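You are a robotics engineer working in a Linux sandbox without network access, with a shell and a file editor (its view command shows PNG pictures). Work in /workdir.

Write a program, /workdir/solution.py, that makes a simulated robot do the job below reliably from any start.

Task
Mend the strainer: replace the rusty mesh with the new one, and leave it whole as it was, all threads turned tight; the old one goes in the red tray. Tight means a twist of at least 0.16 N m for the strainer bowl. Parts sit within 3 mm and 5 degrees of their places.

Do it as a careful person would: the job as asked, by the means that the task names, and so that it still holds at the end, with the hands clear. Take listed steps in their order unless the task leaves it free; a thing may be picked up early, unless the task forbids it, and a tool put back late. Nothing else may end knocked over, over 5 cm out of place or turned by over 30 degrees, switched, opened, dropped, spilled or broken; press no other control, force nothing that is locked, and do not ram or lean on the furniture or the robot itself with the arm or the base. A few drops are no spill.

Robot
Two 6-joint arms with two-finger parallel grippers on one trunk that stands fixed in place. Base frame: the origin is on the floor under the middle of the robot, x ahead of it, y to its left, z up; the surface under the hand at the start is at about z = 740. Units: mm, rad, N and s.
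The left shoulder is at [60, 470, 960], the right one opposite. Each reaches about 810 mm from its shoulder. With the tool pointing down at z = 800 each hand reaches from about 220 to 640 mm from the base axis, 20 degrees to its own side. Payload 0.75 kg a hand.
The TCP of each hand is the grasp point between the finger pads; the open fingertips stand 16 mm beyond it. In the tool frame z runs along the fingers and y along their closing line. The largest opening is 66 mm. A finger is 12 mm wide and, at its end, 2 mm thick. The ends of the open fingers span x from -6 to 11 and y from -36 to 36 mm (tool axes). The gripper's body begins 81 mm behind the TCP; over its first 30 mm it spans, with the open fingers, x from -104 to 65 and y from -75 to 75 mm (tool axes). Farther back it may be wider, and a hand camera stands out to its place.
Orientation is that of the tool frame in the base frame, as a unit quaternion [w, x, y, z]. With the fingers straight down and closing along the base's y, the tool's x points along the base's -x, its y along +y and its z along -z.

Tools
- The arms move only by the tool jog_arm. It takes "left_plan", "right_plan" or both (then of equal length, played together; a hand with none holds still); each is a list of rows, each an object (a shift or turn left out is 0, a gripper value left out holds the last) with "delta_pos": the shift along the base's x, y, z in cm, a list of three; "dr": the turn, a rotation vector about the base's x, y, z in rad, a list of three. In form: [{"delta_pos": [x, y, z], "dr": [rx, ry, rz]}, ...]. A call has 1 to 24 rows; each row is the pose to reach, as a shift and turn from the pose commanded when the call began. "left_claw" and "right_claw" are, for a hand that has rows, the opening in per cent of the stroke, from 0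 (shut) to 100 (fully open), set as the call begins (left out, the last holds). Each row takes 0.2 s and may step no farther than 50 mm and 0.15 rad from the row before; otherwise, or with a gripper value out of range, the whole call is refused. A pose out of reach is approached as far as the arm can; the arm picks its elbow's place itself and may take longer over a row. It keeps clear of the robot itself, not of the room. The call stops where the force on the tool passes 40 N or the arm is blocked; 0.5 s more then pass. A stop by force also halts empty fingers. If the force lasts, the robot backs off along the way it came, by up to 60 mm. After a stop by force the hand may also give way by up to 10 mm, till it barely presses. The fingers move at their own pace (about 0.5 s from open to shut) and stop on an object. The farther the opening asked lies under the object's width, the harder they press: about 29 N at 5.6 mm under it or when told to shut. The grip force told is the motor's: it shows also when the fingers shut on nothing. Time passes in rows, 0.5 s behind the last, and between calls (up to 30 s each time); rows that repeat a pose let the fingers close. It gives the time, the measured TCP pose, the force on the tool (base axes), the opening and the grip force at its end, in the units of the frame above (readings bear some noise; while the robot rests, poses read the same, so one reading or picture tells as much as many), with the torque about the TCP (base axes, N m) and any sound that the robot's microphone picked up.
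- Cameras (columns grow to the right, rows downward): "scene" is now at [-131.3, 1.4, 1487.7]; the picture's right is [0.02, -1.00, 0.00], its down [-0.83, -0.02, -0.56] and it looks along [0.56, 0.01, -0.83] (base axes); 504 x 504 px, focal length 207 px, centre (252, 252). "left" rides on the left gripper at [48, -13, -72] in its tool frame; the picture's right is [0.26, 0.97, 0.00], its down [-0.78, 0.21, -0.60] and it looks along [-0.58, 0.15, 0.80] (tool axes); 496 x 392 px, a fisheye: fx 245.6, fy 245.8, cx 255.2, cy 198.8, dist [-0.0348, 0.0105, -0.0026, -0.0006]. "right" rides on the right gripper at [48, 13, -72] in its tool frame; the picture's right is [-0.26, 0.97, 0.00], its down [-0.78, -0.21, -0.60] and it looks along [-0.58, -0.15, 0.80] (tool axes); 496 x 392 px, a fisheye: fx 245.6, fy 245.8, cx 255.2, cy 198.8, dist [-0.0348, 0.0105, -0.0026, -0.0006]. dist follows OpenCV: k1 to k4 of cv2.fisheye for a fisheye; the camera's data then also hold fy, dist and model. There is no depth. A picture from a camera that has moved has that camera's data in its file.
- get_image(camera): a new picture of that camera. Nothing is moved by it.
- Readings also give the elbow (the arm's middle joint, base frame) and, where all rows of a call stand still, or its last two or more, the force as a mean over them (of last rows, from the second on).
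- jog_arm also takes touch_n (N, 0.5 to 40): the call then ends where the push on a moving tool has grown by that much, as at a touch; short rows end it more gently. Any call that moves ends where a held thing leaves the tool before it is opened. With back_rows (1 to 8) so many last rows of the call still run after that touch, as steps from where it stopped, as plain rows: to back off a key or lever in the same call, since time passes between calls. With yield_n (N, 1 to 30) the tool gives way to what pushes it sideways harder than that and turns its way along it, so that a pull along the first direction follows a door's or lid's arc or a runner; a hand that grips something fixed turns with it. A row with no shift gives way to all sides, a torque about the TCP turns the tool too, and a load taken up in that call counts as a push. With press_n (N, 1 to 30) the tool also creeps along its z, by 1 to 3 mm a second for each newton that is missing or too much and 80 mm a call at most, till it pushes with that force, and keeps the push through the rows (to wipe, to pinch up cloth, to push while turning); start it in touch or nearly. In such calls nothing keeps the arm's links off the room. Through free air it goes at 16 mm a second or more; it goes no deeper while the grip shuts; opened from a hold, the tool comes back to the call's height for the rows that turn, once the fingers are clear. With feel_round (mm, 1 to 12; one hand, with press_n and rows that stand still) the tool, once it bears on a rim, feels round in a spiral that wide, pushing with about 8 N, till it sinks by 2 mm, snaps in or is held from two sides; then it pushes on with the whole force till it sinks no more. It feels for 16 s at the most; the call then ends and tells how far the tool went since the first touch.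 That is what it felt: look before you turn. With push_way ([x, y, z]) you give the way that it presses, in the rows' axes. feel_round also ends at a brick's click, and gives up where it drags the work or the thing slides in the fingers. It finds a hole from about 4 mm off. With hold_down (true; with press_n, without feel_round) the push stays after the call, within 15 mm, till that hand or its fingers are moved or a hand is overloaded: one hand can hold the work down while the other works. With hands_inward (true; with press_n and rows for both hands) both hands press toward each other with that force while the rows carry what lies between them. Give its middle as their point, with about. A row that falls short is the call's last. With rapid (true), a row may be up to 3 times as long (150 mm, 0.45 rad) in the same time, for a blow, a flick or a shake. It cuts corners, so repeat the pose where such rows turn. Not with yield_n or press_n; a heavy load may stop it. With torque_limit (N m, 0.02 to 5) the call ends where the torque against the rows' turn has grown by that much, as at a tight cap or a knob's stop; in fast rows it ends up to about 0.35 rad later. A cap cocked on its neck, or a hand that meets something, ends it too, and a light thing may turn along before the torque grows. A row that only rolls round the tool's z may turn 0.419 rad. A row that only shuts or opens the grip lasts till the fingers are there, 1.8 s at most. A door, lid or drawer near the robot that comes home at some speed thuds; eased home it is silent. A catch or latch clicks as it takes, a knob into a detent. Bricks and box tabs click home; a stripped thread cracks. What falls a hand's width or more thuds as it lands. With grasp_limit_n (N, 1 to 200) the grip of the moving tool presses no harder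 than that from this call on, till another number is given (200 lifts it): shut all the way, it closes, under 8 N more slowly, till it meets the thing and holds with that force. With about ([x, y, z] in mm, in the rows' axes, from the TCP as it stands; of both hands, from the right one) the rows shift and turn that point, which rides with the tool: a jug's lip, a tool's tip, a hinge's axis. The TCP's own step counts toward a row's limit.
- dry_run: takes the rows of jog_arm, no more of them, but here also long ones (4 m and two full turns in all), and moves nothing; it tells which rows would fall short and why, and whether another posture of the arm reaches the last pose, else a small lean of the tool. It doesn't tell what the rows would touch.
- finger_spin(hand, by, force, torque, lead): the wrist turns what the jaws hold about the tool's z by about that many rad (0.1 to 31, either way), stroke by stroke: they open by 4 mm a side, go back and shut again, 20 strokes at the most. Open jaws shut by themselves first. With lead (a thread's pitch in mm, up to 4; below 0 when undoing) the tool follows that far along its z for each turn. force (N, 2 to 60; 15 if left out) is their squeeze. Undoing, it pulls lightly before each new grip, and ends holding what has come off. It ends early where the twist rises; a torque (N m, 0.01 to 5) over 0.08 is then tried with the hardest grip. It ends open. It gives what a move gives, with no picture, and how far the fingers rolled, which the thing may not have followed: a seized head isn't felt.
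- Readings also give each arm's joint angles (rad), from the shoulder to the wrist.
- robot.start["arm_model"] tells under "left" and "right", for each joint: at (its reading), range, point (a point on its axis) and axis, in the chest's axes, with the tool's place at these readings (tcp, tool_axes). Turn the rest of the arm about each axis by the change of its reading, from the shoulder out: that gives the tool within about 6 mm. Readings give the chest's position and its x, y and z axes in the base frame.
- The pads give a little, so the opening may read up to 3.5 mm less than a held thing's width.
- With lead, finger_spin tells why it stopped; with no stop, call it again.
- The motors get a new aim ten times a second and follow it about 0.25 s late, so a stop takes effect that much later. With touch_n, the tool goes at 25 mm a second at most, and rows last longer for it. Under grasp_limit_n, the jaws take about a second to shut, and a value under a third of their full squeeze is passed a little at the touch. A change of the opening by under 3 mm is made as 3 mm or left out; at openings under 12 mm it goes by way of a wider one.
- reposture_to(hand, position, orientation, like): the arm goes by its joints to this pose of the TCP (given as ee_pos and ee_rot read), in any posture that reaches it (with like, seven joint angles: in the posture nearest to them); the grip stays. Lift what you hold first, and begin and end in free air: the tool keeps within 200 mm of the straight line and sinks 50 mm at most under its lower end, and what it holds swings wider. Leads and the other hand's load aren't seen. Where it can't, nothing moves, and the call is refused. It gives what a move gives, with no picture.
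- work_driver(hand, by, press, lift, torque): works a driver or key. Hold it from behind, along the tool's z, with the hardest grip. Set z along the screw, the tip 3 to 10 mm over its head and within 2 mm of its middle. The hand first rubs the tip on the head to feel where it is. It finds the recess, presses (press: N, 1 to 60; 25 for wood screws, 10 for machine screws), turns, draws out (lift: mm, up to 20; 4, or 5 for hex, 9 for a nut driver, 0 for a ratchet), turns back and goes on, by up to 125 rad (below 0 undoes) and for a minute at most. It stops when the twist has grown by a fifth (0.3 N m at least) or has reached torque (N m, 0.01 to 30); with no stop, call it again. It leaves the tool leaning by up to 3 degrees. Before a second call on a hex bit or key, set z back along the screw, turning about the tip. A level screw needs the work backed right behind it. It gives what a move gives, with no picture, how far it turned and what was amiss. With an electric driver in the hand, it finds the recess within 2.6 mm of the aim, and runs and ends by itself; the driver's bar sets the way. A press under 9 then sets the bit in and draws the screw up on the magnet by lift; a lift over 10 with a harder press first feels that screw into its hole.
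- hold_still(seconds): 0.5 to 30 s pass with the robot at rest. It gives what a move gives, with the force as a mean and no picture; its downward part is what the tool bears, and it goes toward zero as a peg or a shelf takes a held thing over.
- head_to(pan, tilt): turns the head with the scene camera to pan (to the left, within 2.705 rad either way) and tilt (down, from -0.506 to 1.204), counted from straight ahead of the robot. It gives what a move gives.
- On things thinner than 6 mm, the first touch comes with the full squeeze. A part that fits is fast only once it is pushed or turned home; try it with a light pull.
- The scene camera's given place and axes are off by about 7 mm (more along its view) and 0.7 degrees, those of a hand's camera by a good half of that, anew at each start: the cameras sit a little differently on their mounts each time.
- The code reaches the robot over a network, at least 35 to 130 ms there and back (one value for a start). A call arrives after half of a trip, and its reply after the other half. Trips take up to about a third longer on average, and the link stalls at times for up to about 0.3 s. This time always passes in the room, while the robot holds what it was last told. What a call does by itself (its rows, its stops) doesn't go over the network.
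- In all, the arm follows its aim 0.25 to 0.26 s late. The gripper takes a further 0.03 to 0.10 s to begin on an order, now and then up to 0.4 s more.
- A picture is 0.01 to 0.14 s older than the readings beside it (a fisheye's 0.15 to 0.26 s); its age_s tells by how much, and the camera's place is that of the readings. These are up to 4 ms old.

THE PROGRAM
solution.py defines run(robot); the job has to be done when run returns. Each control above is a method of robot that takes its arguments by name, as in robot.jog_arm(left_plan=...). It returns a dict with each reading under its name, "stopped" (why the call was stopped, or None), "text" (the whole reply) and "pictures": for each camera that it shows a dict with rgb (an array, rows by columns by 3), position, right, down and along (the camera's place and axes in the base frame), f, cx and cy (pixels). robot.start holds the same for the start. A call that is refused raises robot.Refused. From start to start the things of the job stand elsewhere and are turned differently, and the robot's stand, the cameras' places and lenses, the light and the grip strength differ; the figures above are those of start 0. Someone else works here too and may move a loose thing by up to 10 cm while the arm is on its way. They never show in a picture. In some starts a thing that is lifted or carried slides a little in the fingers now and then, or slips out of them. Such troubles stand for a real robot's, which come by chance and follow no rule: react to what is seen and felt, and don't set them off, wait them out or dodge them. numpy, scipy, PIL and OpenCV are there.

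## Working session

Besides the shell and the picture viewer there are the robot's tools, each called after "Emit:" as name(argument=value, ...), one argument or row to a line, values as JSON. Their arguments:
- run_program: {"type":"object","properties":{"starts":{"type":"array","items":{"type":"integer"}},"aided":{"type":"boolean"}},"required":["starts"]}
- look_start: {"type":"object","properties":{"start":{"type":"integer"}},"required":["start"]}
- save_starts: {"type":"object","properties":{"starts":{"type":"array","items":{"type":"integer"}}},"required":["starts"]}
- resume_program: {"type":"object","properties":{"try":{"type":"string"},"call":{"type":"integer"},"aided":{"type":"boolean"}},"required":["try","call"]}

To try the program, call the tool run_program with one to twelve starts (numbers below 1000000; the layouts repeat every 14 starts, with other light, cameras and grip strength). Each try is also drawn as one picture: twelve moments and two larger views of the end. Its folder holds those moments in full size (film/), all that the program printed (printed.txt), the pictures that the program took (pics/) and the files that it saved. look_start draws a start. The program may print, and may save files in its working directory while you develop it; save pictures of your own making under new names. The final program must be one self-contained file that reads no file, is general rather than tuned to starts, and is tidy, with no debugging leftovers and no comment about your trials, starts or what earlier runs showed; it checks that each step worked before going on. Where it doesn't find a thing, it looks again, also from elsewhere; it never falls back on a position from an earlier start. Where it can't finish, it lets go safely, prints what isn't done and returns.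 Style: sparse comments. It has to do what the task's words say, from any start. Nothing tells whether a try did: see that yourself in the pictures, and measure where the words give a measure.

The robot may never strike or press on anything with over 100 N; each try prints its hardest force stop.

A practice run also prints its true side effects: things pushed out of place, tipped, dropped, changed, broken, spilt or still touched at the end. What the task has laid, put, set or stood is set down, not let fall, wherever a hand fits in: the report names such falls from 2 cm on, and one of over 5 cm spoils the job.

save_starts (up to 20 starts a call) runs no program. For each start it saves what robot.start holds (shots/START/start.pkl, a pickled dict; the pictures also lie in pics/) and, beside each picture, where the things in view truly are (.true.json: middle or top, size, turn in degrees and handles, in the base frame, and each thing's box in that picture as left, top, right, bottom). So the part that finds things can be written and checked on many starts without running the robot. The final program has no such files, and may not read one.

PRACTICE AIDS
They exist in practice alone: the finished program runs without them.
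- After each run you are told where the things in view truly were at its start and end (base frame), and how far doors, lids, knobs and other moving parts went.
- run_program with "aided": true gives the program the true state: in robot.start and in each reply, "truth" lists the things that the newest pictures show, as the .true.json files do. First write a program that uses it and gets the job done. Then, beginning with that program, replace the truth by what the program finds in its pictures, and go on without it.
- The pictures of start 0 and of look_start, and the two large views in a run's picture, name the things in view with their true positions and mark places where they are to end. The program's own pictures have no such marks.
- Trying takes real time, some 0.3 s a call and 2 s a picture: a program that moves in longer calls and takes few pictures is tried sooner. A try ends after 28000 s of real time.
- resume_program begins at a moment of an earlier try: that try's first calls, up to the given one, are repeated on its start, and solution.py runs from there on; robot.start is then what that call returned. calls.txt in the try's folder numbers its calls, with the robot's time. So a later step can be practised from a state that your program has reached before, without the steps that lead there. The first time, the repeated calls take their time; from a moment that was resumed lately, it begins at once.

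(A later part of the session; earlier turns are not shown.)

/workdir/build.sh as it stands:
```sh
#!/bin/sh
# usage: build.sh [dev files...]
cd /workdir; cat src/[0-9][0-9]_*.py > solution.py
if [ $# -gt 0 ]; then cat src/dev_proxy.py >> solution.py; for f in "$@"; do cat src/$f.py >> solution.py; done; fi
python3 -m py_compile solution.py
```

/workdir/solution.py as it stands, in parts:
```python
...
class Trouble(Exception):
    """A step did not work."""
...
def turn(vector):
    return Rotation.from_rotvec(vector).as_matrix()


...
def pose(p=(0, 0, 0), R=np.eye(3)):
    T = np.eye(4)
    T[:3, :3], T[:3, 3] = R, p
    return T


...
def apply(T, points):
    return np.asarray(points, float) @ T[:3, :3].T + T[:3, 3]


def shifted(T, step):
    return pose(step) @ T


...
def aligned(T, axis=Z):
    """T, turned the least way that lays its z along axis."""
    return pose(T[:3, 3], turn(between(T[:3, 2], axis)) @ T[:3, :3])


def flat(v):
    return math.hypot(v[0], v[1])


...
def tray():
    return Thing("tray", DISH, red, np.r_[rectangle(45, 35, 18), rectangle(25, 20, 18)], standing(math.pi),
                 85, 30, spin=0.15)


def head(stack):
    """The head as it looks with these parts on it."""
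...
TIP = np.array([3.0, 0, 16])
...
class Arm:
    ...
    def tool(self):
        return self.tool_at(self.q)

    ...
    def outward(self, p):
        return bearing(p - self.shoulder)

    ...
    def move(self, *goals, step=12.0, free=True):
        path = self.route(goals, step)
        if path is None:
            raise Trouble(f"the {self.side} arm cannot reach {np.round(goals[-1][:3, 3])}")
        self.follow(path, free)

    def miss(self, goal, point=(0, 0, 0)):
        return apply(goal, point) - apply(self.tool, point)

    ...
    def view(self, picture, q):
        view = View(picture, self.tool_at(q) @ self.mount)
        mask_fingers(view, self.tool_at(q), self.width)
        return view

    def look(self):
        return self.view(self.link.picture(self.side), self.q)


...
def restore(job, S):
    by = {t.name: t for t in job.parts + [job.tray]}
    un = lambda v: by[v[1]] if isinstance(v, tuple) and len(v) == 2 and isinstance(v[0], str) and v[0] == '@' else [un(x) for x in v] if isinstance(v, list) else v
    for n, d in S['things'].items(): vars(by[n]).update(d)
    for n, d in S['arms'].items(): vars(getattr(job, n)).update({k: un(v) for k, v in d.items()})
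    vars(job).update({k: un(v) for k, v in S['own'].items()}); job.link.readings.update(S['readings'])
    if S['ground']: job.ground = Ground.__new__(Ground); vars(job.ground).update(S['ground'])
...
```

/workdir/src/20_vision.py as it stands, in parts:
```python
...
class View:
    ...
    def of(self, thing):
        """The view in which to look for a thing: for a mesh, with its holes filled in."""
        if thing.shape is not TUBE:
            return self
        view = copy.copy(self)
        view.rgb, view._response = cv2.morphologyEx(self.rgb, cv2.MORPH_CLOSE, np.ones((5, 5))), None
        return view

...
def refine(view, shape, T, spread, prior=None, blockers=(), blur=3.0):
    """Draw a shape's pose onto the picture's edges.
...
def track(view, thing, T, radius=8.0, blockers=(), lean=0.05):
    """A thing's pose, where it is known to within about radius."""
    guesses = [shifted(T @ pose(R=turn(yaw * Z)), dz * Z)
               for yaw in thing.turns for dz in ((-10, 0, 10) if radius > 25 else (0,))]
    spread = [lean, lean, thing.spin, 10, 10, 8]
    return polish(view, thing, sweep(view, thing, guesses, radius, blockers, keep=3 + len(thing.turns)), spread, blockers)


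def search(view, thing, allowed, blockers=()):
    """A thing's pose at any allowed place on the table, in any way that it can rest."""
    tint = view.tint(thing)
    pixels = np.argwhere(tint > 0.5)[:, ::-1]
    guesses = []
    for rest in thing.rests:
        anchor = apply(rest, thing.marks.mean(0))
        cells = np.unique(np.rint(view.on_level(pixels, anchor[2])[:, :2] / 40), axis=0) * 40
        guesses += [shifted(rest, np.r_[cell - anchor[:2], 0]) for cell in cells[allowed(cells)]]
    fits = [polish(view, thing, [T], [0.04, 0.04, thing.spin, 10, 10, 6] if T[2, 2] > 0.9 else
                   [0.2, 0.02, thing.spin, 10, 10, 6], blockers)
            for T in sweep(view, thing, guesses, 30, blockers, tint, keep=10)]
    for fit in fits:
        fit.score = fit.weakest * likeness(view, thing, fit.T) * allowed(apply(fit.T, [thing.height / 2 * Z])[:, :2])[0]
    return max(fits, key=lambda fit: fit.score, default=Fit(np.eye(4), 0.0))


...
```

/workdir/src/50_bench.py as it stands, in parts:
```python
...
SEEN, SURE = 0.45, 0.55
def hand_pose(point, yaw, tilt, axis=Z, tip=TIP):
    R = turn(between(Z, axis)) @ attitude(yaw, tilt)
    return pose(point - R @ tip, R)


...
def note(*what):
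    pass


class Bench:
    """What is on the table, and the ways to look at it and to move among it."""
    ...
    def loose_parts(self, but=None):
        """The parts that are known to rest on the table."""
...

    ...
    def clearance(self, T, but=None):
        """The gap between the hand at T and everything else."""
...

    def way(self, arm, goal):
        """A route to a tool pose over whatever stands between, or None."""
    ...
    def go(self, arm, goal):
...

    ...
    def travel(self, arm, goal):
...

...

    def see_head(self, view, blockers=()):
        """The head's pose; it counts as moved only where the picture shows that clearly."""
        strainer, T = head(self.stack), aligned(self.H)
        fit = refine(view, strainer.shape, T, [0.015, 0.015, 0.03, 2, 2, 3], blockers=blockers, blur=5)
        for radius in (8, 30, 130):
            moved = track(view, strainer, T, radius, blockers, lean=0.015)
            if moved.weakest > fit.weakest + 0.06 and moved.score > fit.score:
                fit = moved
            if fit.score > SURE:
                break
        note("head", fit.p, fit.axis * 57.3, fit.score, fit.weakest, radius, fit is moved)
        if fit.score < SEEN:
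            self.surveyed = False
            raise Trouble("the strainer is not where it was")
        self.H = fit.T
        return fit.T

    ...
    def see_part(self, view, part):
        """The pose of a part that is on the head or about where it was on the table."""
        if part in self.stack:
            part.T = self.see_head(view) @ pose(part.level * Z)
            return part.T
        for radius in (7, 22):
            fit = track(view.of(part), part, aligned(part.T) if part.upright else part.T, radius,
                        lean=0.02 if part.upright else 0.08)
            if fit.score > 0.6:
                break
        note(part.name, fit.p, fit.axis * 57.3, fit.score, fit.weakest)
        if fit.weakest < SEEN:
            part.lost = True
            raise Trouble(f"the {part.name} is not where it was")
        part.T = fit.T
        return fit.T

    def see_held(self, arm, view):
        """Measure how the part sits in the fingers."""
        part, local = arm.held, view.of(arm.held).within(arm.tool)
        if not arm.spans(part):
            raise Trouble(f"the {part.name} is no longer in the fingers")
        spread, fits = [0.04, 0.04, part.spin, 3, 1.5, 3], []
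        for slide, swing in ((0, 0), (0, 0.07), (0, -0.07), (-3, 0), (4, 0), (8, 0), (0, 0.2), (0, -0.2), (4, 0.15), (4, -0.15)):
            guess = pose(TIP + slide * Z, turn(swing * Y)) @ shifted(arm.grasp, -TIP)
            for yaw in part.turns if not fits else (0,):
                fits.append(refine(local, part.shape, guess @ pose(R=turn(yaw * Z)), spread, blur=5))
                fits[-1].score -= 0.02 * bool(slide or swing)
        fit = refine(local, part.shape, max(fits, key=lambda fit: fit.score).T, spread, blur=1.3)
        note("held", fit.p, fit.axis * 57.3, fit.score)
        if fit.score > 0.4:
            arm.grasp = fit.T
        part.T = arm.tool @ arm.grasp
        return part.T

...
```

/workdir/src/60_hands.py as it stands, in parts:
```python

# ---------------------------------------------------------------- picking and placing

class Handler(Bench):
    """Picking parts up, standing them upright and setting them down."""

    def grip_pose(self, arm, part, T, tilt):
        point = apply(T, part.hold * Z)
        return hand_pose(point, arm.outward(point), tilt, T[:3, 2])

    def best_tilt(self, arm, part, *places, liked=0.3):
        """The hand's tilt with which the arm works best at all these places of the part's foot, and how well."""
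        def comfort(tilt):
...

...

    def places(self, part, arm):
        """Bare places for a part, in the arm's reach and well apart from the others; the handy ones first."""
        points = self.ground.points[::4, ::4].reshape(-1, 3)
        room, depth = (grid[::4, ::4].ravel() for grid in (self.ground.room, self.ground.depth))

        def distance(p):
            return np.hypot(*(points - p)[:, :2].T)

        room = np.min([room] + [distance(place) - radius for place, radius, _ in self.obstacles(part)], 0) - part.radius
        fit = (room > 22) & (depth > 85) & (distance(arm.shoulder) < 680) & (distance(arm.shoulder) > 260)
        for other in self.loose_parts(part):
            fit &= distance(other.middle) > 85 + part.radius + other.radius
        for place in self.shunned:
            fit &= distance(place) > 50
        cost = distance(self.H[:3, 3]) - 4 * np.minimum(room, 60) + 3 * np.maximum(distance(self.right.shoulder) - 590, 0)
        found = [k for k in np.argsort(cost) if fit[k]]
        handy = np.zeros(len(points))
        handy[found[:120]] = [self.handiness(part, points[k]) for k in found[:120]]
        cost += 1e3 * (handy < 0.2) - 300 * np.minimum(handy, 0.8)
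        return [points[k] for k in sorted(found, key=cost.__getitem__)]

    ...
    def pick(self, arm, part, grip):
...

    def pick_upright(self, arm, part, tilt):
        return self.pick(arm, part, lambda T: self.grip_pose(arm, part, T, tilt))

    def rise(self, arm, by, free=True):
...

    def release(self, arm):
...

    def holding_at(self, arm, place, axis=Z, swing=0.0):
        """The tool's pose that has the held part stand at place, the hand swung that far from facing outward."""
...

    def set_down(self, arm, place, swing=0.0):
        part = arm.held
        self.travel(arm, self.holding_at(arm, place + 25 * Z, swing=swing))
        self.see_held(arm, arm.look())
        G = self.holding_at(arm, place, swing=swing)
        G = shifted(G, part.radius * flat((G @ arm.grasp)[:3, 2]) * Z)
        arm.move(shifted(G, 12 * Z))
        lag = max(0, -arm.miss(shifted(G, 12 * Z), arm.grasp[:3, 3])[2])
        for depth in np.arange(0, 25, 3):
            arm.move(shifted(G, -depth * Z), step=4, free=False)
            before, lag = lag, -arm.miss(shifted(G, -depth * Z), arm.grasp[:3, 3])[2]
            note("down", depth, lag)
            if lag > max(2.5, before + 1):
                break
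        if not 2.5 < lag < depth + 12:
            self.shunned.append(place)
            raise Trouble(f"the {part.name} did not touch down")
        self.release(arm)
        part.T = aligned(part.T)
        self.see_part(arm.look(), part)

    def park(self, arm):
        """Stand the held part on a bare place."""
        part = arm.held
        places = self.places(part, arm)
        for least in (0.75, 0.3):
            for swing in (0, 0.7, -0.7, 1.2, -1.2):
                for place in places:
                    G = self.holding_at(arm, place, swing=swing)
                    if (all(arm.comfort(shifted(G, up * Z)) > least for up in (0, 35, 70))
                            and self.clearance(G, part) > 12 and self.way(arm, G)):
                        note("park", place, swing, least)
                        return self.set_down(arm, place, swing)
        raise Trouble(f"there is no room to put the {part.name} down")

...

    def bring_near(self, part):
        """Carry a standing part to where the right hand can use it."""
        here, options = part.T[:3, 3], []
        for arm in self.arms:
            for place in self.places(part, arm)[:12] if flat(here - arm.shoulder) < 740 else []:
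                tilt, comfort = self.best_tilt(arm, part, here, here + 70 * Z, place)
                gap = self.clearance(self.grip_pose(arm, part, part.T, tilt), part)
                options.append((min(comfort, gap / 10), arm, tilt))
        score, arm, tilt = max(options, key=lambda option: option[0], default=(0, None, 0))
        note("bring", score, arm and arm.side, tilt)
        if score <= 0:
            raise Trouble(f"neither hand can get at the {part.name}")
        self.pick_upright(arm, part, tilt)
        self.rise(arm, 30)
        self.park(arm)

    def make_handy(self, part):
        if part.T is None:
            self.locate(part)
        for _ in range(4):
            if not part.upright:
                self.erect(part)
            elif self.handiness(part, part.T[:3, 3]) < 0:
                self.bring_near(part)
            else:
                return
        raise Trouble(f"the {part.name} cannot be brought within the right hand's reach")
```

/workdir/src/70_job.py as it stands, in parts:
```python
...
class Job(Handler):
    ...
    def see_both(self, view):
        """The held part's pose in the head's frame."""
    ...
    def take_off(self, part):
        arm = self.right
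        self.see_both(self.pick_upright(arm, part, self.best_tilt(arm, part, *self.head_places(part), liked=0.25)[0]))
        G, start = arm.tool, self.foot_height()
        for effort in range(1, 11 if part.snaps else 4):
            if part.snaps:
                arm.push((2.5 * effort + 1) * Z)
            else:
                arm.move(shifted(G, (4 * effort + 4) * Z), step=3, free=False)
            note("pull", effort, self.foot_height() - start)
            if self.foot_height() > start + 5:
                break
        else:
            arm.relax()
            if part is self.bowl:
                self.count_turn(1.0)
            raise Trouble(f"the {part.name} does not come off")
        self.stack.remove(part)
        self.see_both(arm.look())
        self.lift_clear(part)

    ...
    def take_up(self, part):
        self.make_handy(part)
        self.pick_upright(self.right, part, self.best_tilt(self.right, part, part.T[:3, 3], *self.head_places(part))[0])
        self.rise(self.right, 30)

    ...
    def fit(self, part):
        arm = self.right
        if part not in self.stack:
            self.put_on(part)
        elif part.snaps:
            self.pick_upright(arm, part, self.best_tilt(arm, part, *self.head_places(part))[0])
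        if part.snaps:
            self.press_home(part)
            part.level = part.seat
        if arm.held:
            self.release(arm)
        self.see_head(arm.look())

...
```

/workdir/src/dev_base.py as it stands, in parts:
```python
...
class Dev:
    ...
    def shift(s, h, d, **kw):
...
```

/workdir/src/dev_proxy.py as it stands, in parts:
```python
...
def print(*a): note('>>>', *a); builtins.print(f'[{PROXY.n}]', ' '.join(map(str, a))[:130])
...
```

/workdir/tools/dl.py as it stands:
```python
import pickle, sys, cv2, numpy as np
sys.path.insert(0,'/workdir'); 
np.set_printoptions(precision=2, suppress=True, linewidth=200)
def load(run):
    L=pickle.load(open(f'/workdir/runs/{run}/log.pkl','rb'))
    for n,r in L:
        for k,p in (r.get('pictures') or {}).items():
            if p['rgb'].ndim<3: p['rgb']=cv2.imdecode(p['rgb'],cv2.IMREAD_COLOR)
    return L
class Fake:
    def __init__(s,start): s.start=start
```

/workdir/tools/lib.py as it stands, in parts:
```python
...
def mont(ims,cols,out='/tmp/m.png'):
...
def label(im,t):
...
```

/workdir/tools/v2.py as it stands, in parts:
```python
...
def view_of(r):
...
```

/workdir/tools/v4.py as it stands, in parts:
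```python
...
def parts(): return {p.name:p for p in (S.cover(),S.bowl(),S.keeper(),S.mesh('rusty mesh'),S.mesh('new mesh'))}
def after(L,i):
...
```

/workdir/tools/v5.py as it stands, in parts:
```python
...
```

```bash
cd /workdir && python3 - <<'E'
import sys; sys.path.insert(0,'tools')
from dl import *; from lib import mont,label
L=load('030_start102')
ims=[label(cv2.resize(L[i][1]['pictures'][c]['rgb'],(496,392)),i) for i,c in ((4,'scene'),(131,'right'),(135,'right'),(139,'right'))]
mont(ims,4)
for i in range(129,142):
    n,r=L[i]
    if n=='jog_arm': print(i,r['right_ee_pos'],r['right_ft_force'],r['right_joint angles'],r['right_grip_width'],len(r['_call'][1]['right_plan']))
for i in (78,86,131,135,139): print(i,[(t['name'],t.get('centre'),t.get('tilt')) for t in L[i][1].get('truth',[]) if 'cover' in t['name'] or 'bowl' in t['name']])
E
grep -E 'park|\] cover' runs/030_start102/notes.txt | head
```

```text
129 [381.3, -100.1, 945.6] [2.7, 2.6, -6.8] [0.852, 0.326, 0.0, 1.536, 0.01, 1.026, 0.019] 48.6 14
130 [594.5, -302.5, 831.7] [1.7, 0.1, 4.3] [0.297, 0.689, 0.0, 1.328, 0.028, 0.857, 0.01] 48.6 19
132 [595.6, -303.2, 821.1] [0.9, 1.1, 7.1] [0.3, 0.705, 0.0, 1.339, 0.007, 0.824, 0.024] 48.6 4
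133 [599.1, -301.8, 821.3] [-6.1, -1.9, 20.1] [0.302, 0.705, 0.0, 1.342, 0.002, 0.799, 0.021] 48.6 7
134 [433.8, -424.1, 825.5] [1.3, 0.4, 4.2] [0.122, 0.218, 0.0, 2.185, 0.002, 0.48, 0.019] 48.6 18
136 [436.1, -423.6, 820.5] [-3.2, -0.5, 20.3] [0.117, 0.215, 0.0, 2.239, 0.03, 0.349, 0.002] 48.6 6
137 [444.8, -422.4, 821.8] [0.5, -0.3, 1.3] [0.119, 0.218, 0.0, 2.243, 0.028, 0.293, 0.0] 48.6 7
138 [513.1, -404.6, 827.9] [2.2, -0.2, 3.5] [0.138, 0.386, 0.0, 1.908, 0.023, 0.518, 0.005] 48.6 15
140 [511.6, -404.1, 825.9] [11.5, 1.0, -6.1] [0.14, 0.361, 0.0, 1.991, 0.033, 0.367, -0.002] 48.6 7
141 [514.4, -404.2, 820.8] [-3.3, -0.6, 10.0] [0.14, 0.375, 0.0, 2.0, 0.026, 0.325, 0.002] 48.6 6
78 [('strainer bowl', [382.0, -99.0, 845.0], 0), ('strainer cover', [435.0, -282.0, 798.0], 0)]
86 [('strainer bowl', [382.0, -99.0, 845.0], 0), ('strainer cover', [435.0, -282.0, 798.0], 0)]
131 [('strainer bowl', [596.0, -301.0, 797.0], 1), ('strainer cover', [435.0, -282.0, 798.0], 0)]
135 [('strainer bowl', [433.0, -423.0, 791.0], 4), ('strainer cover', [435.0, -282.0, 798.0], 0)]
139 [('strainer bowl', [510.0, -404.0, 795.0], 11), ('strainer cover', [435.0, -282.0, 798.0], 0)]
[41 72s] park [310.  60. 740.] 0 0.75
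[70 112s] park [ 430. -280.  740.] 0 0.75
[79 126s] cover [ 432.  -279.2  740.8] [-0.4  0.1 57.3] 0.746 0.734
[129 207s] park [ 590. -300.  740.] 0 0.75
[133 215s] park [ 430. -420.  740.] 0 0.75
[137 224s] park [ 510. -400.  740.] 0 0.75
[163 258s] park [ 650. -320.  740.] 0 0.75
[255 377s] park [270.  40. 740.] 0 0.75
[429 581s] cover [ 432.  -279.4  740.5] [-0.2  0.2 57.3] 0.763 0.738
[431 583s] cover [ 431.7 -279.3  741.4] [-0.5 -0.  57.3] 0.674 0.653
```

View /tmp/m.png

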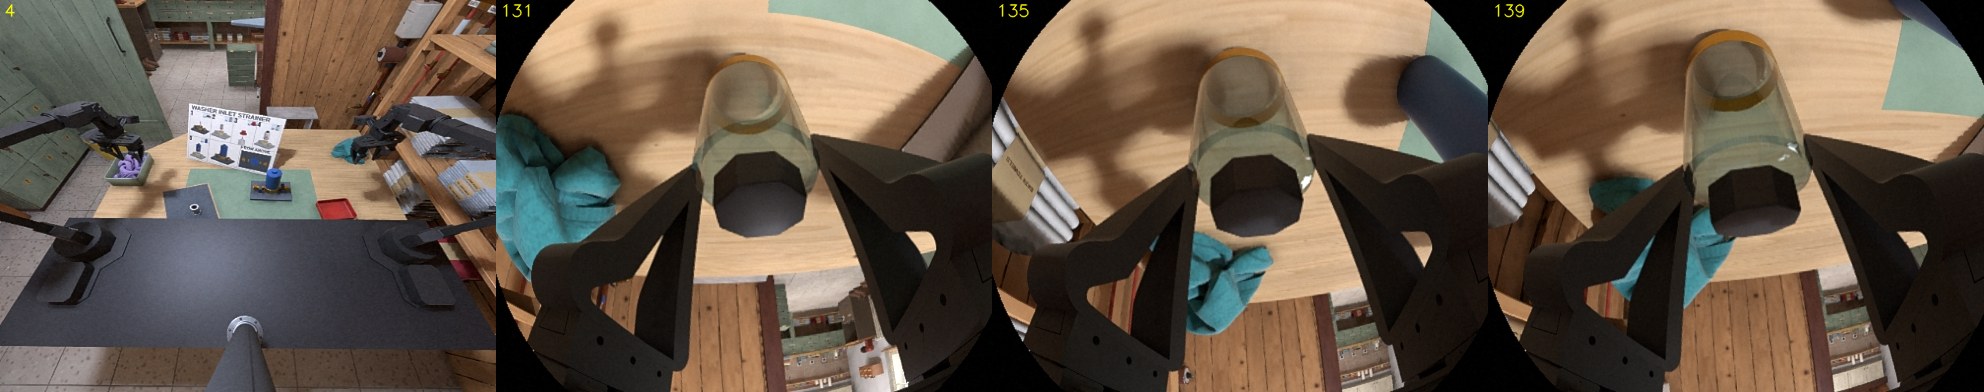

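```bash
cd /workdir && python3 - <<'E'
p='src/20_vision.py'; s=open(p).read()
s=s.replace('''def search(view, thing, allowed''','''def revisit(view, thing, T, radii, blockers=(), lean=0.02):
    """The pose of a thing last seen at T; it counts as moved only where the picture shows that clearly."""
    spread = [lean, lean, min(thing.spin, 0.05), 2, 2, 2.5]
    fit = max((refine(view, thing.shape, T, spread, blockers=blockers, blur=blur) for blur in (2, 5)),
              key=lambda fit: fit.score)
    for radius in radii:
        moved = track(view, thing, T, radius, blockers, lean)
        if moved.weakest > fit.weakest + 0.06 and moved.score > fit.score:
            fit = moved
        if fit.score > 0.6:
            break
    return fit


def search(view, thing, allowed''')
open(p,'w').write(s)

p='src/50_bench.py'; s=open(p).read()
old=s[s.index("    def see_head("):s.index("        if fit.score < SEEN:\n            self.surveyed = False\n            raise Trouble(\"the strainer is not")]
new='''    def see_head(self, view, blockers=()):
        fit = revisit(view, head(self.stack), aligned(self.H), (8, 30, 130), blockers, lean=0.015)
        note("head", fit.p, fit.axis * 57.3, fit.score, fit.weakest)
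'''
s=s.replace(old,new)
old=s[s.index("        for radius in (7, 22):"):s.index("        note(part.name, fit.p")]
new='''        fit = revisit(view.of(part), part, aligned(part.T) if part.upright else part.T, (7, 22),
                      lean=0.02 if part.upright else 0.08)
'''
s=s.replace(old,new)
old=s[s.index("        spread, fits = [0.04, 0.04, part.spin"):s.index('        note("held"')]
new='''        spread, down = [0.04, 0.04, part.spin, 3, 1.5, 3], -arm.tool[2, :3]

        def fitted(slide, swing, yaw=0.0):
            guess = pose(TIP + slide * down, turn(swing * Y)) @ shifted(arm.grasp, -TIP) @ pose(R=turn(yaw * Z))
            fit = refine(local, part.shape, guess, spread, blur=5)
            fit.score -= 0.02 * bool(slide or swing) + 0.001 * abs(slide)
            return fit

        fits = [fitted(0, 0, yaw) for yaw in part.turns]
        for slides, swings in (((-3, 0, 4), (0, 0.1, -0.1)), (range(-8, 33, 4), (0, 0.1, -0.1, 0.25, -0.25))):
            fits += [fitted(slide, swing) for slide in slides for swing in swings]
            fit = refine(local, part.shape, max(fits, key=lambda fit: fit.score).T, spread, blur=1.3)
            if fit.score > 0.62:
                break
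'''
s=s.replace(old,new)
open(p,'w').write(s)
E
./build.sh none; cat > tools/v7.py <<'E'
"""replay held fits: v7.py run name"""
import sys,time; sys.path.insert(0,'/workdir/tools')
from dl import *; from v2 import view_of; from v4 import parts, after
import solution as S, types
for run in sys.argv[2:]:
  L=load(run); P=parts(); S.note=lambda *a: out.append(a)
  for i,(n,r) in enumerate(L):
    if '_arm' not in r or r['_arm']['held'] not in sys.argv[1].split(','): continue
    v,p,a=view_of(r); b=after(L,i); out=[]
    arm=types.SimpleNamespace(held=P[a['held']],tool=a['tool'],grasp=a['grasp'],spans=lambda p:True)
    t=time.time(); S.Bench.see_held(None,arm,v)
    d=arm.grasp[:3,3]-b['grasp'][:3,3]
    if np.linalg.norm(d)>1.5 or out[0][3]<.55: print(run,i,a['held'],out[0][1],out[0][2],'%.2f'%out[0][3],'vs old',d,'%.1fs'%(time.time()-t))
E
python3 tools/v7.py bowl 030_start102 030_start100 030_start110 025_start7
```

```text
030_start102 131 bowl [19.1  0.4 78.6] [-14.4  -0.3 -55.5] 0.68 vs old [ 3.3 -0.1 16. ] 0.8s
030_start102 135 bowl [23.9  0.5 77.2] [-18.3  -0.4 -54.3] 0.66 vs old [ 4.2  0.1 14.5] 0.8s
030_start102 139 bowl [36.2  0.3 70. ] [-28.2  -0.2 -49.9] 0.66 vs old [ 6.4  0.8 -1.7] 0.8s
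025_start7 145 bowl [11.9  0.3 61.2] [-13.4  -2.6 -55.7] 0.50 vs old [-0.1 -0.1  0.1] 0.8s
025_start7 148 bowl [ 9.7  0.1 58. ] [ -9.7  -1.9 -56.4] 0.50 vs old [0. 0. 0.] 0.8s
025_start7 151 bowl [ 0.6 -3.1 50.1] [  1.    1.2 -57.3] 0.49 vs old [-12.7  -3.1  -8.5] 0.8s
```

```bash
cd /workdir && sed -n '/def see_head/,/def look_down/p' src/50_bench.py && python3 tools/v5.py 025_start7 bowl 1.3 145 148 151
```

```text
    def see_head(self, view, blockers=()):
        fit = revisit(view, head(self.stack), aligned(self.H), (8, 30, 130), blockers, lean=0.015)
        note("head", fit.p, fit.axis * 57.3, fit.score, fit.weakest)
        if fit.score < SEEN:
            self.surveyed = False
            raise Trouble("the strainer is not where it was")
        self.H = fit.T
        return fit.T

    def see_tray(self, view, blockers=()):
        fit = track(view, self.tray, aligned(self.tray.T), 35, blockers, lean=0.02)
        note("tray", fit.p, fit.score)
        if fit.score < SURE:
            self.surveyed = False
            raise Trouble("the tray is not where it was")
        self.tray.T = fit.T

    def see_part(self, view, part):
        """The pose of a part that is on the head or about where it was on the table."""
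        if part in self.stack:
            part.T = self.see_head(view) @ pose(part.level * Z)
            return part.T
        fit = revisit(view.of(part), part, aligned(part.T) if part.upright else part.T, (7, 22),
                      lean=0.02 if part.upright else 0.08)
        note(part.name, fit.p, fit.axis * 57.3, fit.score, fit.weakest)
        if fit.weakest < SEEN:
            part.lost = True
            raise Trouble(f"the {part.name} is not where it was")
        part.T = fit.T
        return fit.T

    def see_held(self, arm, view):
        """Measure how the part sits in the fingers."""
        part, local = arm.held, view.of(arm.held).within(arm.tool)
        if not arm.spans(part):
            raise Trouble(f"the {part.name} is no longer in the fingers")
        spread, down = [0.04, 0.04, part.spin, 3, 1.5, 3], -arm.tool[2, :3]

        def fitted(slide, swing, yaw=0.0):
            guess = pose(TIP + slide * down, turn(swing * Y)) @ shifted(arm.grasp, -TIP) @ pose(R=turn(yaw * Z))
            fit = refine(local, part.shape, guess, spread, blur=5)
            fit.score -= 0.02 * bool(slide or swing) + 0.001 * abs(slide)
            return fit

        fits = [fitted(0, 0, yaw) for yaw in part.turns]
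        for slides, swings in (((-3, 0, 4), (0, 0.1, -0.1)), (range(-8, 33, 4), (0, 0.1, -0.1, 0.25, -0.25))):
            fits += [fitted(slide, swing) for slide in slides for swing in swings]
            fit = refine(local, part.shape, max(fits, key=lambda fit: fit.score).T, spread, blur=1.3)
            if fit.score > 0.62:
                break
        note("held", fit.p, fit.axis * 57.3, fit.score)
        if fit.score > 0.4:
            arm.grasp = fit.T
        part.T = arm.tool @ arm.grasp
        return part.T

    def look_down(self, post, back, up):
```

View /tmp/m.png

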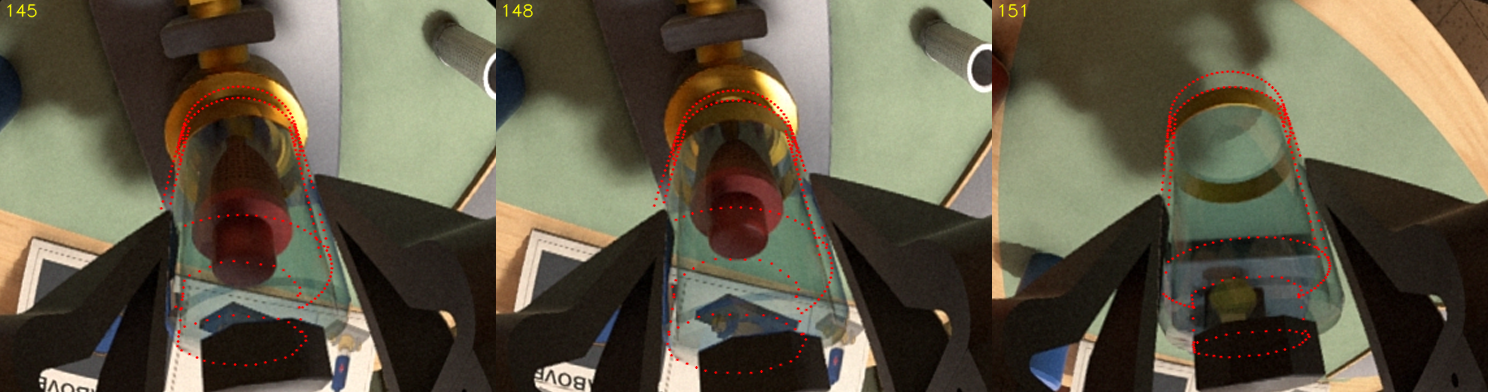

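```bash
cd /workdir && python3 - <<'E'
p='src/50_bench.py'; s=open(p).read()
s=s.replace("""        if fit.score > 0.4:
            arm.grasp = fit.T""","""        if fit.score > SURE or fit.score > 0.4 and np.linalg.norm(fit.p - arm.grasp[:3, 3]) < 4:
            arm.grasp = fit.T""")
open(p,'w').write(s)

p='src/60_hands.py'; s=open(p).read()
old=s[s.index("    def grip_pose("):s.index("    def places(")]
new='''    def grip_pose(self, arm, part, T, tilt, swing=0.0):
        point = apply(T, part.hold * Z)
        return hand_pose(point, arm.outward(point) + swing, tilt, T[:3, 2])

    def best_grip(self, arm, part, place, later=()):
        """How well (above 0 if at all) the arm takes the part at place and holds it at later places; tilt; swing."""
        best = (-math.inf,)
        for cost, tilt, swing in GRIPS:
            if 1 - cost < best[0]:
                break
            G = self.grip_pose(arm, part, pose(place), tilt, swing)
            worth = min(arm.comfort(G), 1 if part in self.stack else (self.clearance(G, part) - 4) / 16)
            if worth - cost > best[0]:
                worth = min([worth] + [arm.comfort(self.grip_pose(arm, part, pose(p), tilt)) for p in later])
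                best = max(best, (worth - cost, worth, tilt, swing))
        return best[1:]

    def head_places(self, part):
        return [apply(self.H, z * Z) for z in (part.seat, part.clear + 15)]

    def handiness(self, part, place):
        """How well the right hand can take the part from there to the head: above 0 if at all."""
        worth, tilt, _ = self.best_grip(self.right, part, place, self.head_places(part))
        return min(worth - 0.2, (0.6 - tilt) / 0.3)

'''
s=s.replace(old,new)
s=s.replace('''# ---------------------------------------------------------------- picking and placing

class''','''# ---------------------------------------------------------------- picking and placing

GRIPS = sorted((0.6 * abs(tilt - 0.28) + 0.2 * abs(swing), tilt, swing)
               for tilt in np.arange(0, 0.78, 0.07) for swing in (0, 0.5, -0.5, 1, -1, 1.5, -1.5))


class''')
s=s.replace('''    def pick_upright(self, arm, part, tilt):
        return self.pick(arm, part, lambda T: self.grip_pose(arm, part, T, tilt))
''','''    def pick_upright(self, arm, part, later):
        """Take a standing part with a grip that also serves at the later places."""
        place = apply(self.H, part.level * Z) if part in self.stack else part.T[:3, 3]
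        worth, tilt, swing = self.best_grip(arm, part, place, later)
        note("grip", part.name, worth, tilt, swing)
        return self.pick(arm, part, lambda T: self.grip_pose(arm, part, T, tilt, swing))
''')
old=s[s.index("    def set_down("):s.index("    def park(")]
new='''    def set_down(self, arm, place, swing=0.0):
        """Lower the held part until the hand lags behind its aim, and let go."""
        part, lag = arm.held, 0.0

        def holding(height):
            G = self.holding_at(arm, place, swing=swing)
            return shifted(G, (height + part.radius * flat((G @ arm.grasp)[:3, 2])) * Z)

        self.travel(arm, holding(35))
        self.see_held(arm, arm.look())
        for height in (18, 9, *range(0, -25, -3)):
            arm.move(holding(height), step=5, free=False)
            before, lag = lag, -arm.miss(holding(height), arm.grasp[:3, 3])[2]
            note("down", height, lag)
            if lag > max(2.5, before + 1):
                if height + lag > 8:
                    self.see_held(arm, arm.look())
                if -arm.miss(holding(0), arm.grasp[:3, 3])[2] < 8 + 4 * (lag > 6):
                    self.release(arm)
                    part.T = aligned(part.T)
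                    return self.see_part(arm.look(), part)
                if lag > 12:
                    break
        self.shunned.append(place)
        raise Trouble(f"the {part.name} did not touch down")

'''
s=s.replace(old,new)
old=s[s.index("    def bring_near("):s.index("    def make_handy(")]
new='''    def shift(self, part):
        """Carry a standing part to a better place; False if neither hand can get at it."""
        here, options = part.T[:3, 3], []
        self.shunned.append(here)
        for arm in self.arms:
            for place in self.places(part, arm)[:8] if flat(here - arm.shoulder) < 760 else []:
                later = [here + 70 * Z, place]
                options.append((self.best_grip(arm, part, here, later)[0], arm, later))
        worth, arm, later = max(options, key=lambda option: min(option[0], 0.75), default=(0, None, None))
        note("shift", part.name, worth, arm and arm.side)
        if worth > 0:
            self.pick_upright(arm, part, later)
            self.rise(arm, 30)
            self.park(arm)
        return worth > 0

    def bring_near(self, part):
        """Move the part to where the right hand can use it, or else a neighbour that is in the way."""
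        near = [other for other in self.loose_parts(part)
                if other.upright and other is not self.old and flat(other.middle - part.middle) < 160]
        near.sort(key=lambda other: flat(other.middle - part.middle))
        if not any(self.shift(one) for one in [part] + near):
            raise Trouble(f"neither hand can get at the {part.name}")

'''
s=s.replace(old,new)
open(p,'w').write(s)

p='src/70_job.py'; s=open(p).read()
s=s.replace("self.see_both(self.pick_upright(arm, part, self.best_tilt(arm, part, *self.head_places(part), liked=0.25)[0]))","self.see_both(self.pick_upright(arm, part, self.head_places(part)))")
s=s.replace("self.pick_upright(self.right, part, self.best_tilt(self.right, part, part.T[:3, 3], *self.head_places(part))[0])","self.pick_upright(self.right, part, self.head_places(part))")
s=s.replace("self.pick_upright(arm, part, self.best_tilt(arm, part, *self.head_places(part))[0])","self.pick_upright(arm, part, self.head_places(part))")
open(p,'w').write(s)
E
grep -n best_tilt src/*.py; ./build.sh none; cat > tools/off.py <<'E'
"""offline job from a checkpoint"""
import sys,time,pickle; sys.path.insert(0,'/workdir/tools')
from dl import *
import solution as S
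def job_at(run,ck):
    St=pickle.load(open(f'/workdir/runs/{run}/ck_{ck}.pkl','rb'))
    S.note=lambda *a: None
    j=S.Job(Fake(St['start'])); S.restore(j,St); return j
E
ls runs/030_start104/ck_*; python3 - <<'E'
import sys; sys.path.insert(0,'/workdir/tools')
from off import *
import glob
ck=max(int(f.split('_')[-1][:-4]) for f in glob.glob('/workdir/runs/030_start104/ck_*'))
j=job_at('030_start104',ck); k=j.keeper; a=j.right
t=time.time(); P=j.places(k,a); print(len(P),time.time()-t,P[:5])
print(j.best_grip(a,k,np.array([646,-332,740.]),j.head_places(k)), j.handiness(k,np.array([646,-332,740.])))
bad=0
for x in range(260,760,40):
    row=''
    for y in range(200,-620,-40):
        p=np.array([x,y,740.]); w,tl,sw=j.best_grip(a,k,p,[p+70*S.Z]); ok=w>0 and j.way(a,j.grip_pose(a,k,S.pose(p),tl,sw))
        row+=' .' if w<=0 else ' X' if not ok else ' H' if j.handiness(k,p)>0 else ' o'
    print(x,row)
print([(p.name,p.T[:3,3]) for p in j.loose_parts()], j.H[:3,3], j.tray.T[:3,3])
E
```

```text
runs/030_start104/ck_0.pkl
runs/030_start104/ck_13.pkl
runs/030_start104/ck_145.pkl
runs/030_start104/ck_167.pkl
runs/030_start104/ck_192.pkl
runs/030_start104/ck_220.pkl
runs/030_start104/ck_23.pkl
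runs/030_start104/ck_4.pkl
runs/030_start104/ck_52.pkl
runs/030_start104/ck_78.pkl
178 0.8442707061767578 [array([350.,  20., 740.]), array([330.,   0., 740.]), array([330.,  20., 740.]), array([350.,  40., 740.]), array([330., -20., 740.])]
(np.float64(0.944765300819945), np.float64(0.07), -1) 0.7447653008199451
260  o H H H H H H H H H H H . . . H H H H H H
300  o H H H H H H H o . H . . . . . H H H H H
340  o H H H H H H H . o H . . . . . H H H H H
380  . o H H H H H o . . H H . . . . H H H H H
420  . o H H H H . . . . H H H . o H H H H H H
460  . . o H H . . . . . . H H H H H H H H H H
500  . . X o o . . . . . . H H H H H H H H H H
540  . . . . . . . . . . . o o H H H H H H H H
580  . . . . . . . . H . . . . H H H H H H H H
620  . . . . . . . o H H . . o H H H H H H H H
660  . . . . . . X o H H . . o H H H H H H H H
700  . . . . . . . X o H H H H H H H H H H H H
740  . . . . . . . . . o o o H H H H H H H H H
[('rusty mesh', array([ 328.7, -327.9,  748.4])), ('keeper', array([ 610.7, -378.9,  742.7])), ('bowl', array([ 311.1, -159.2,  741.8])), ('cover', array([ 551.5, -259.6,  741.4]))] [458.7 -98.8 740.1] [ 328.6 -327.7  741.5]
```

```bash
cd /workdir && python3 - <<'E'
p='src/60_hands.py'; s=open(p).read()
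s=s.replace('''    def best_grip(self, arm, part, place, later=()):
        """How well (above 0 if at all) the arm takes the part at place and holds it at later places; tilt; swing."""
        best = (-math.inf,)''','''    def best_grip(self, arm, part, place, later, routed=False):
        """How well (above 0 if at all) the arm takes the part at place and holds it at later places; tilt; swing."""
        best = (-99, -99, 0.0, 0.0)''')
s=s.replace('''                best = max(best, (worth - cost, worth, tilt, swing))
''','''            if worth - cost > best[0] and (not routed or worth < 0 or self.way(arm, G)):
                best = worth - cost, worth, tilt, swing
''')
s=s.replace("worth, tilt, swing = self.best_grip(arm, part, place, later)","worth, tilt, swing = self.best_grip(arm, part, place, later, routed=True)")
s=s.replace("options.append((self.best_grip(arm, part, here, later)[0], arm, later))","options.append((self.best_grip(arm, part, here, later, routed=True)[0], arm, later))")
open(p,'w').write(s)
E
./build.sh none; cp -r src keep/src_031
```

```text
(no output)
```

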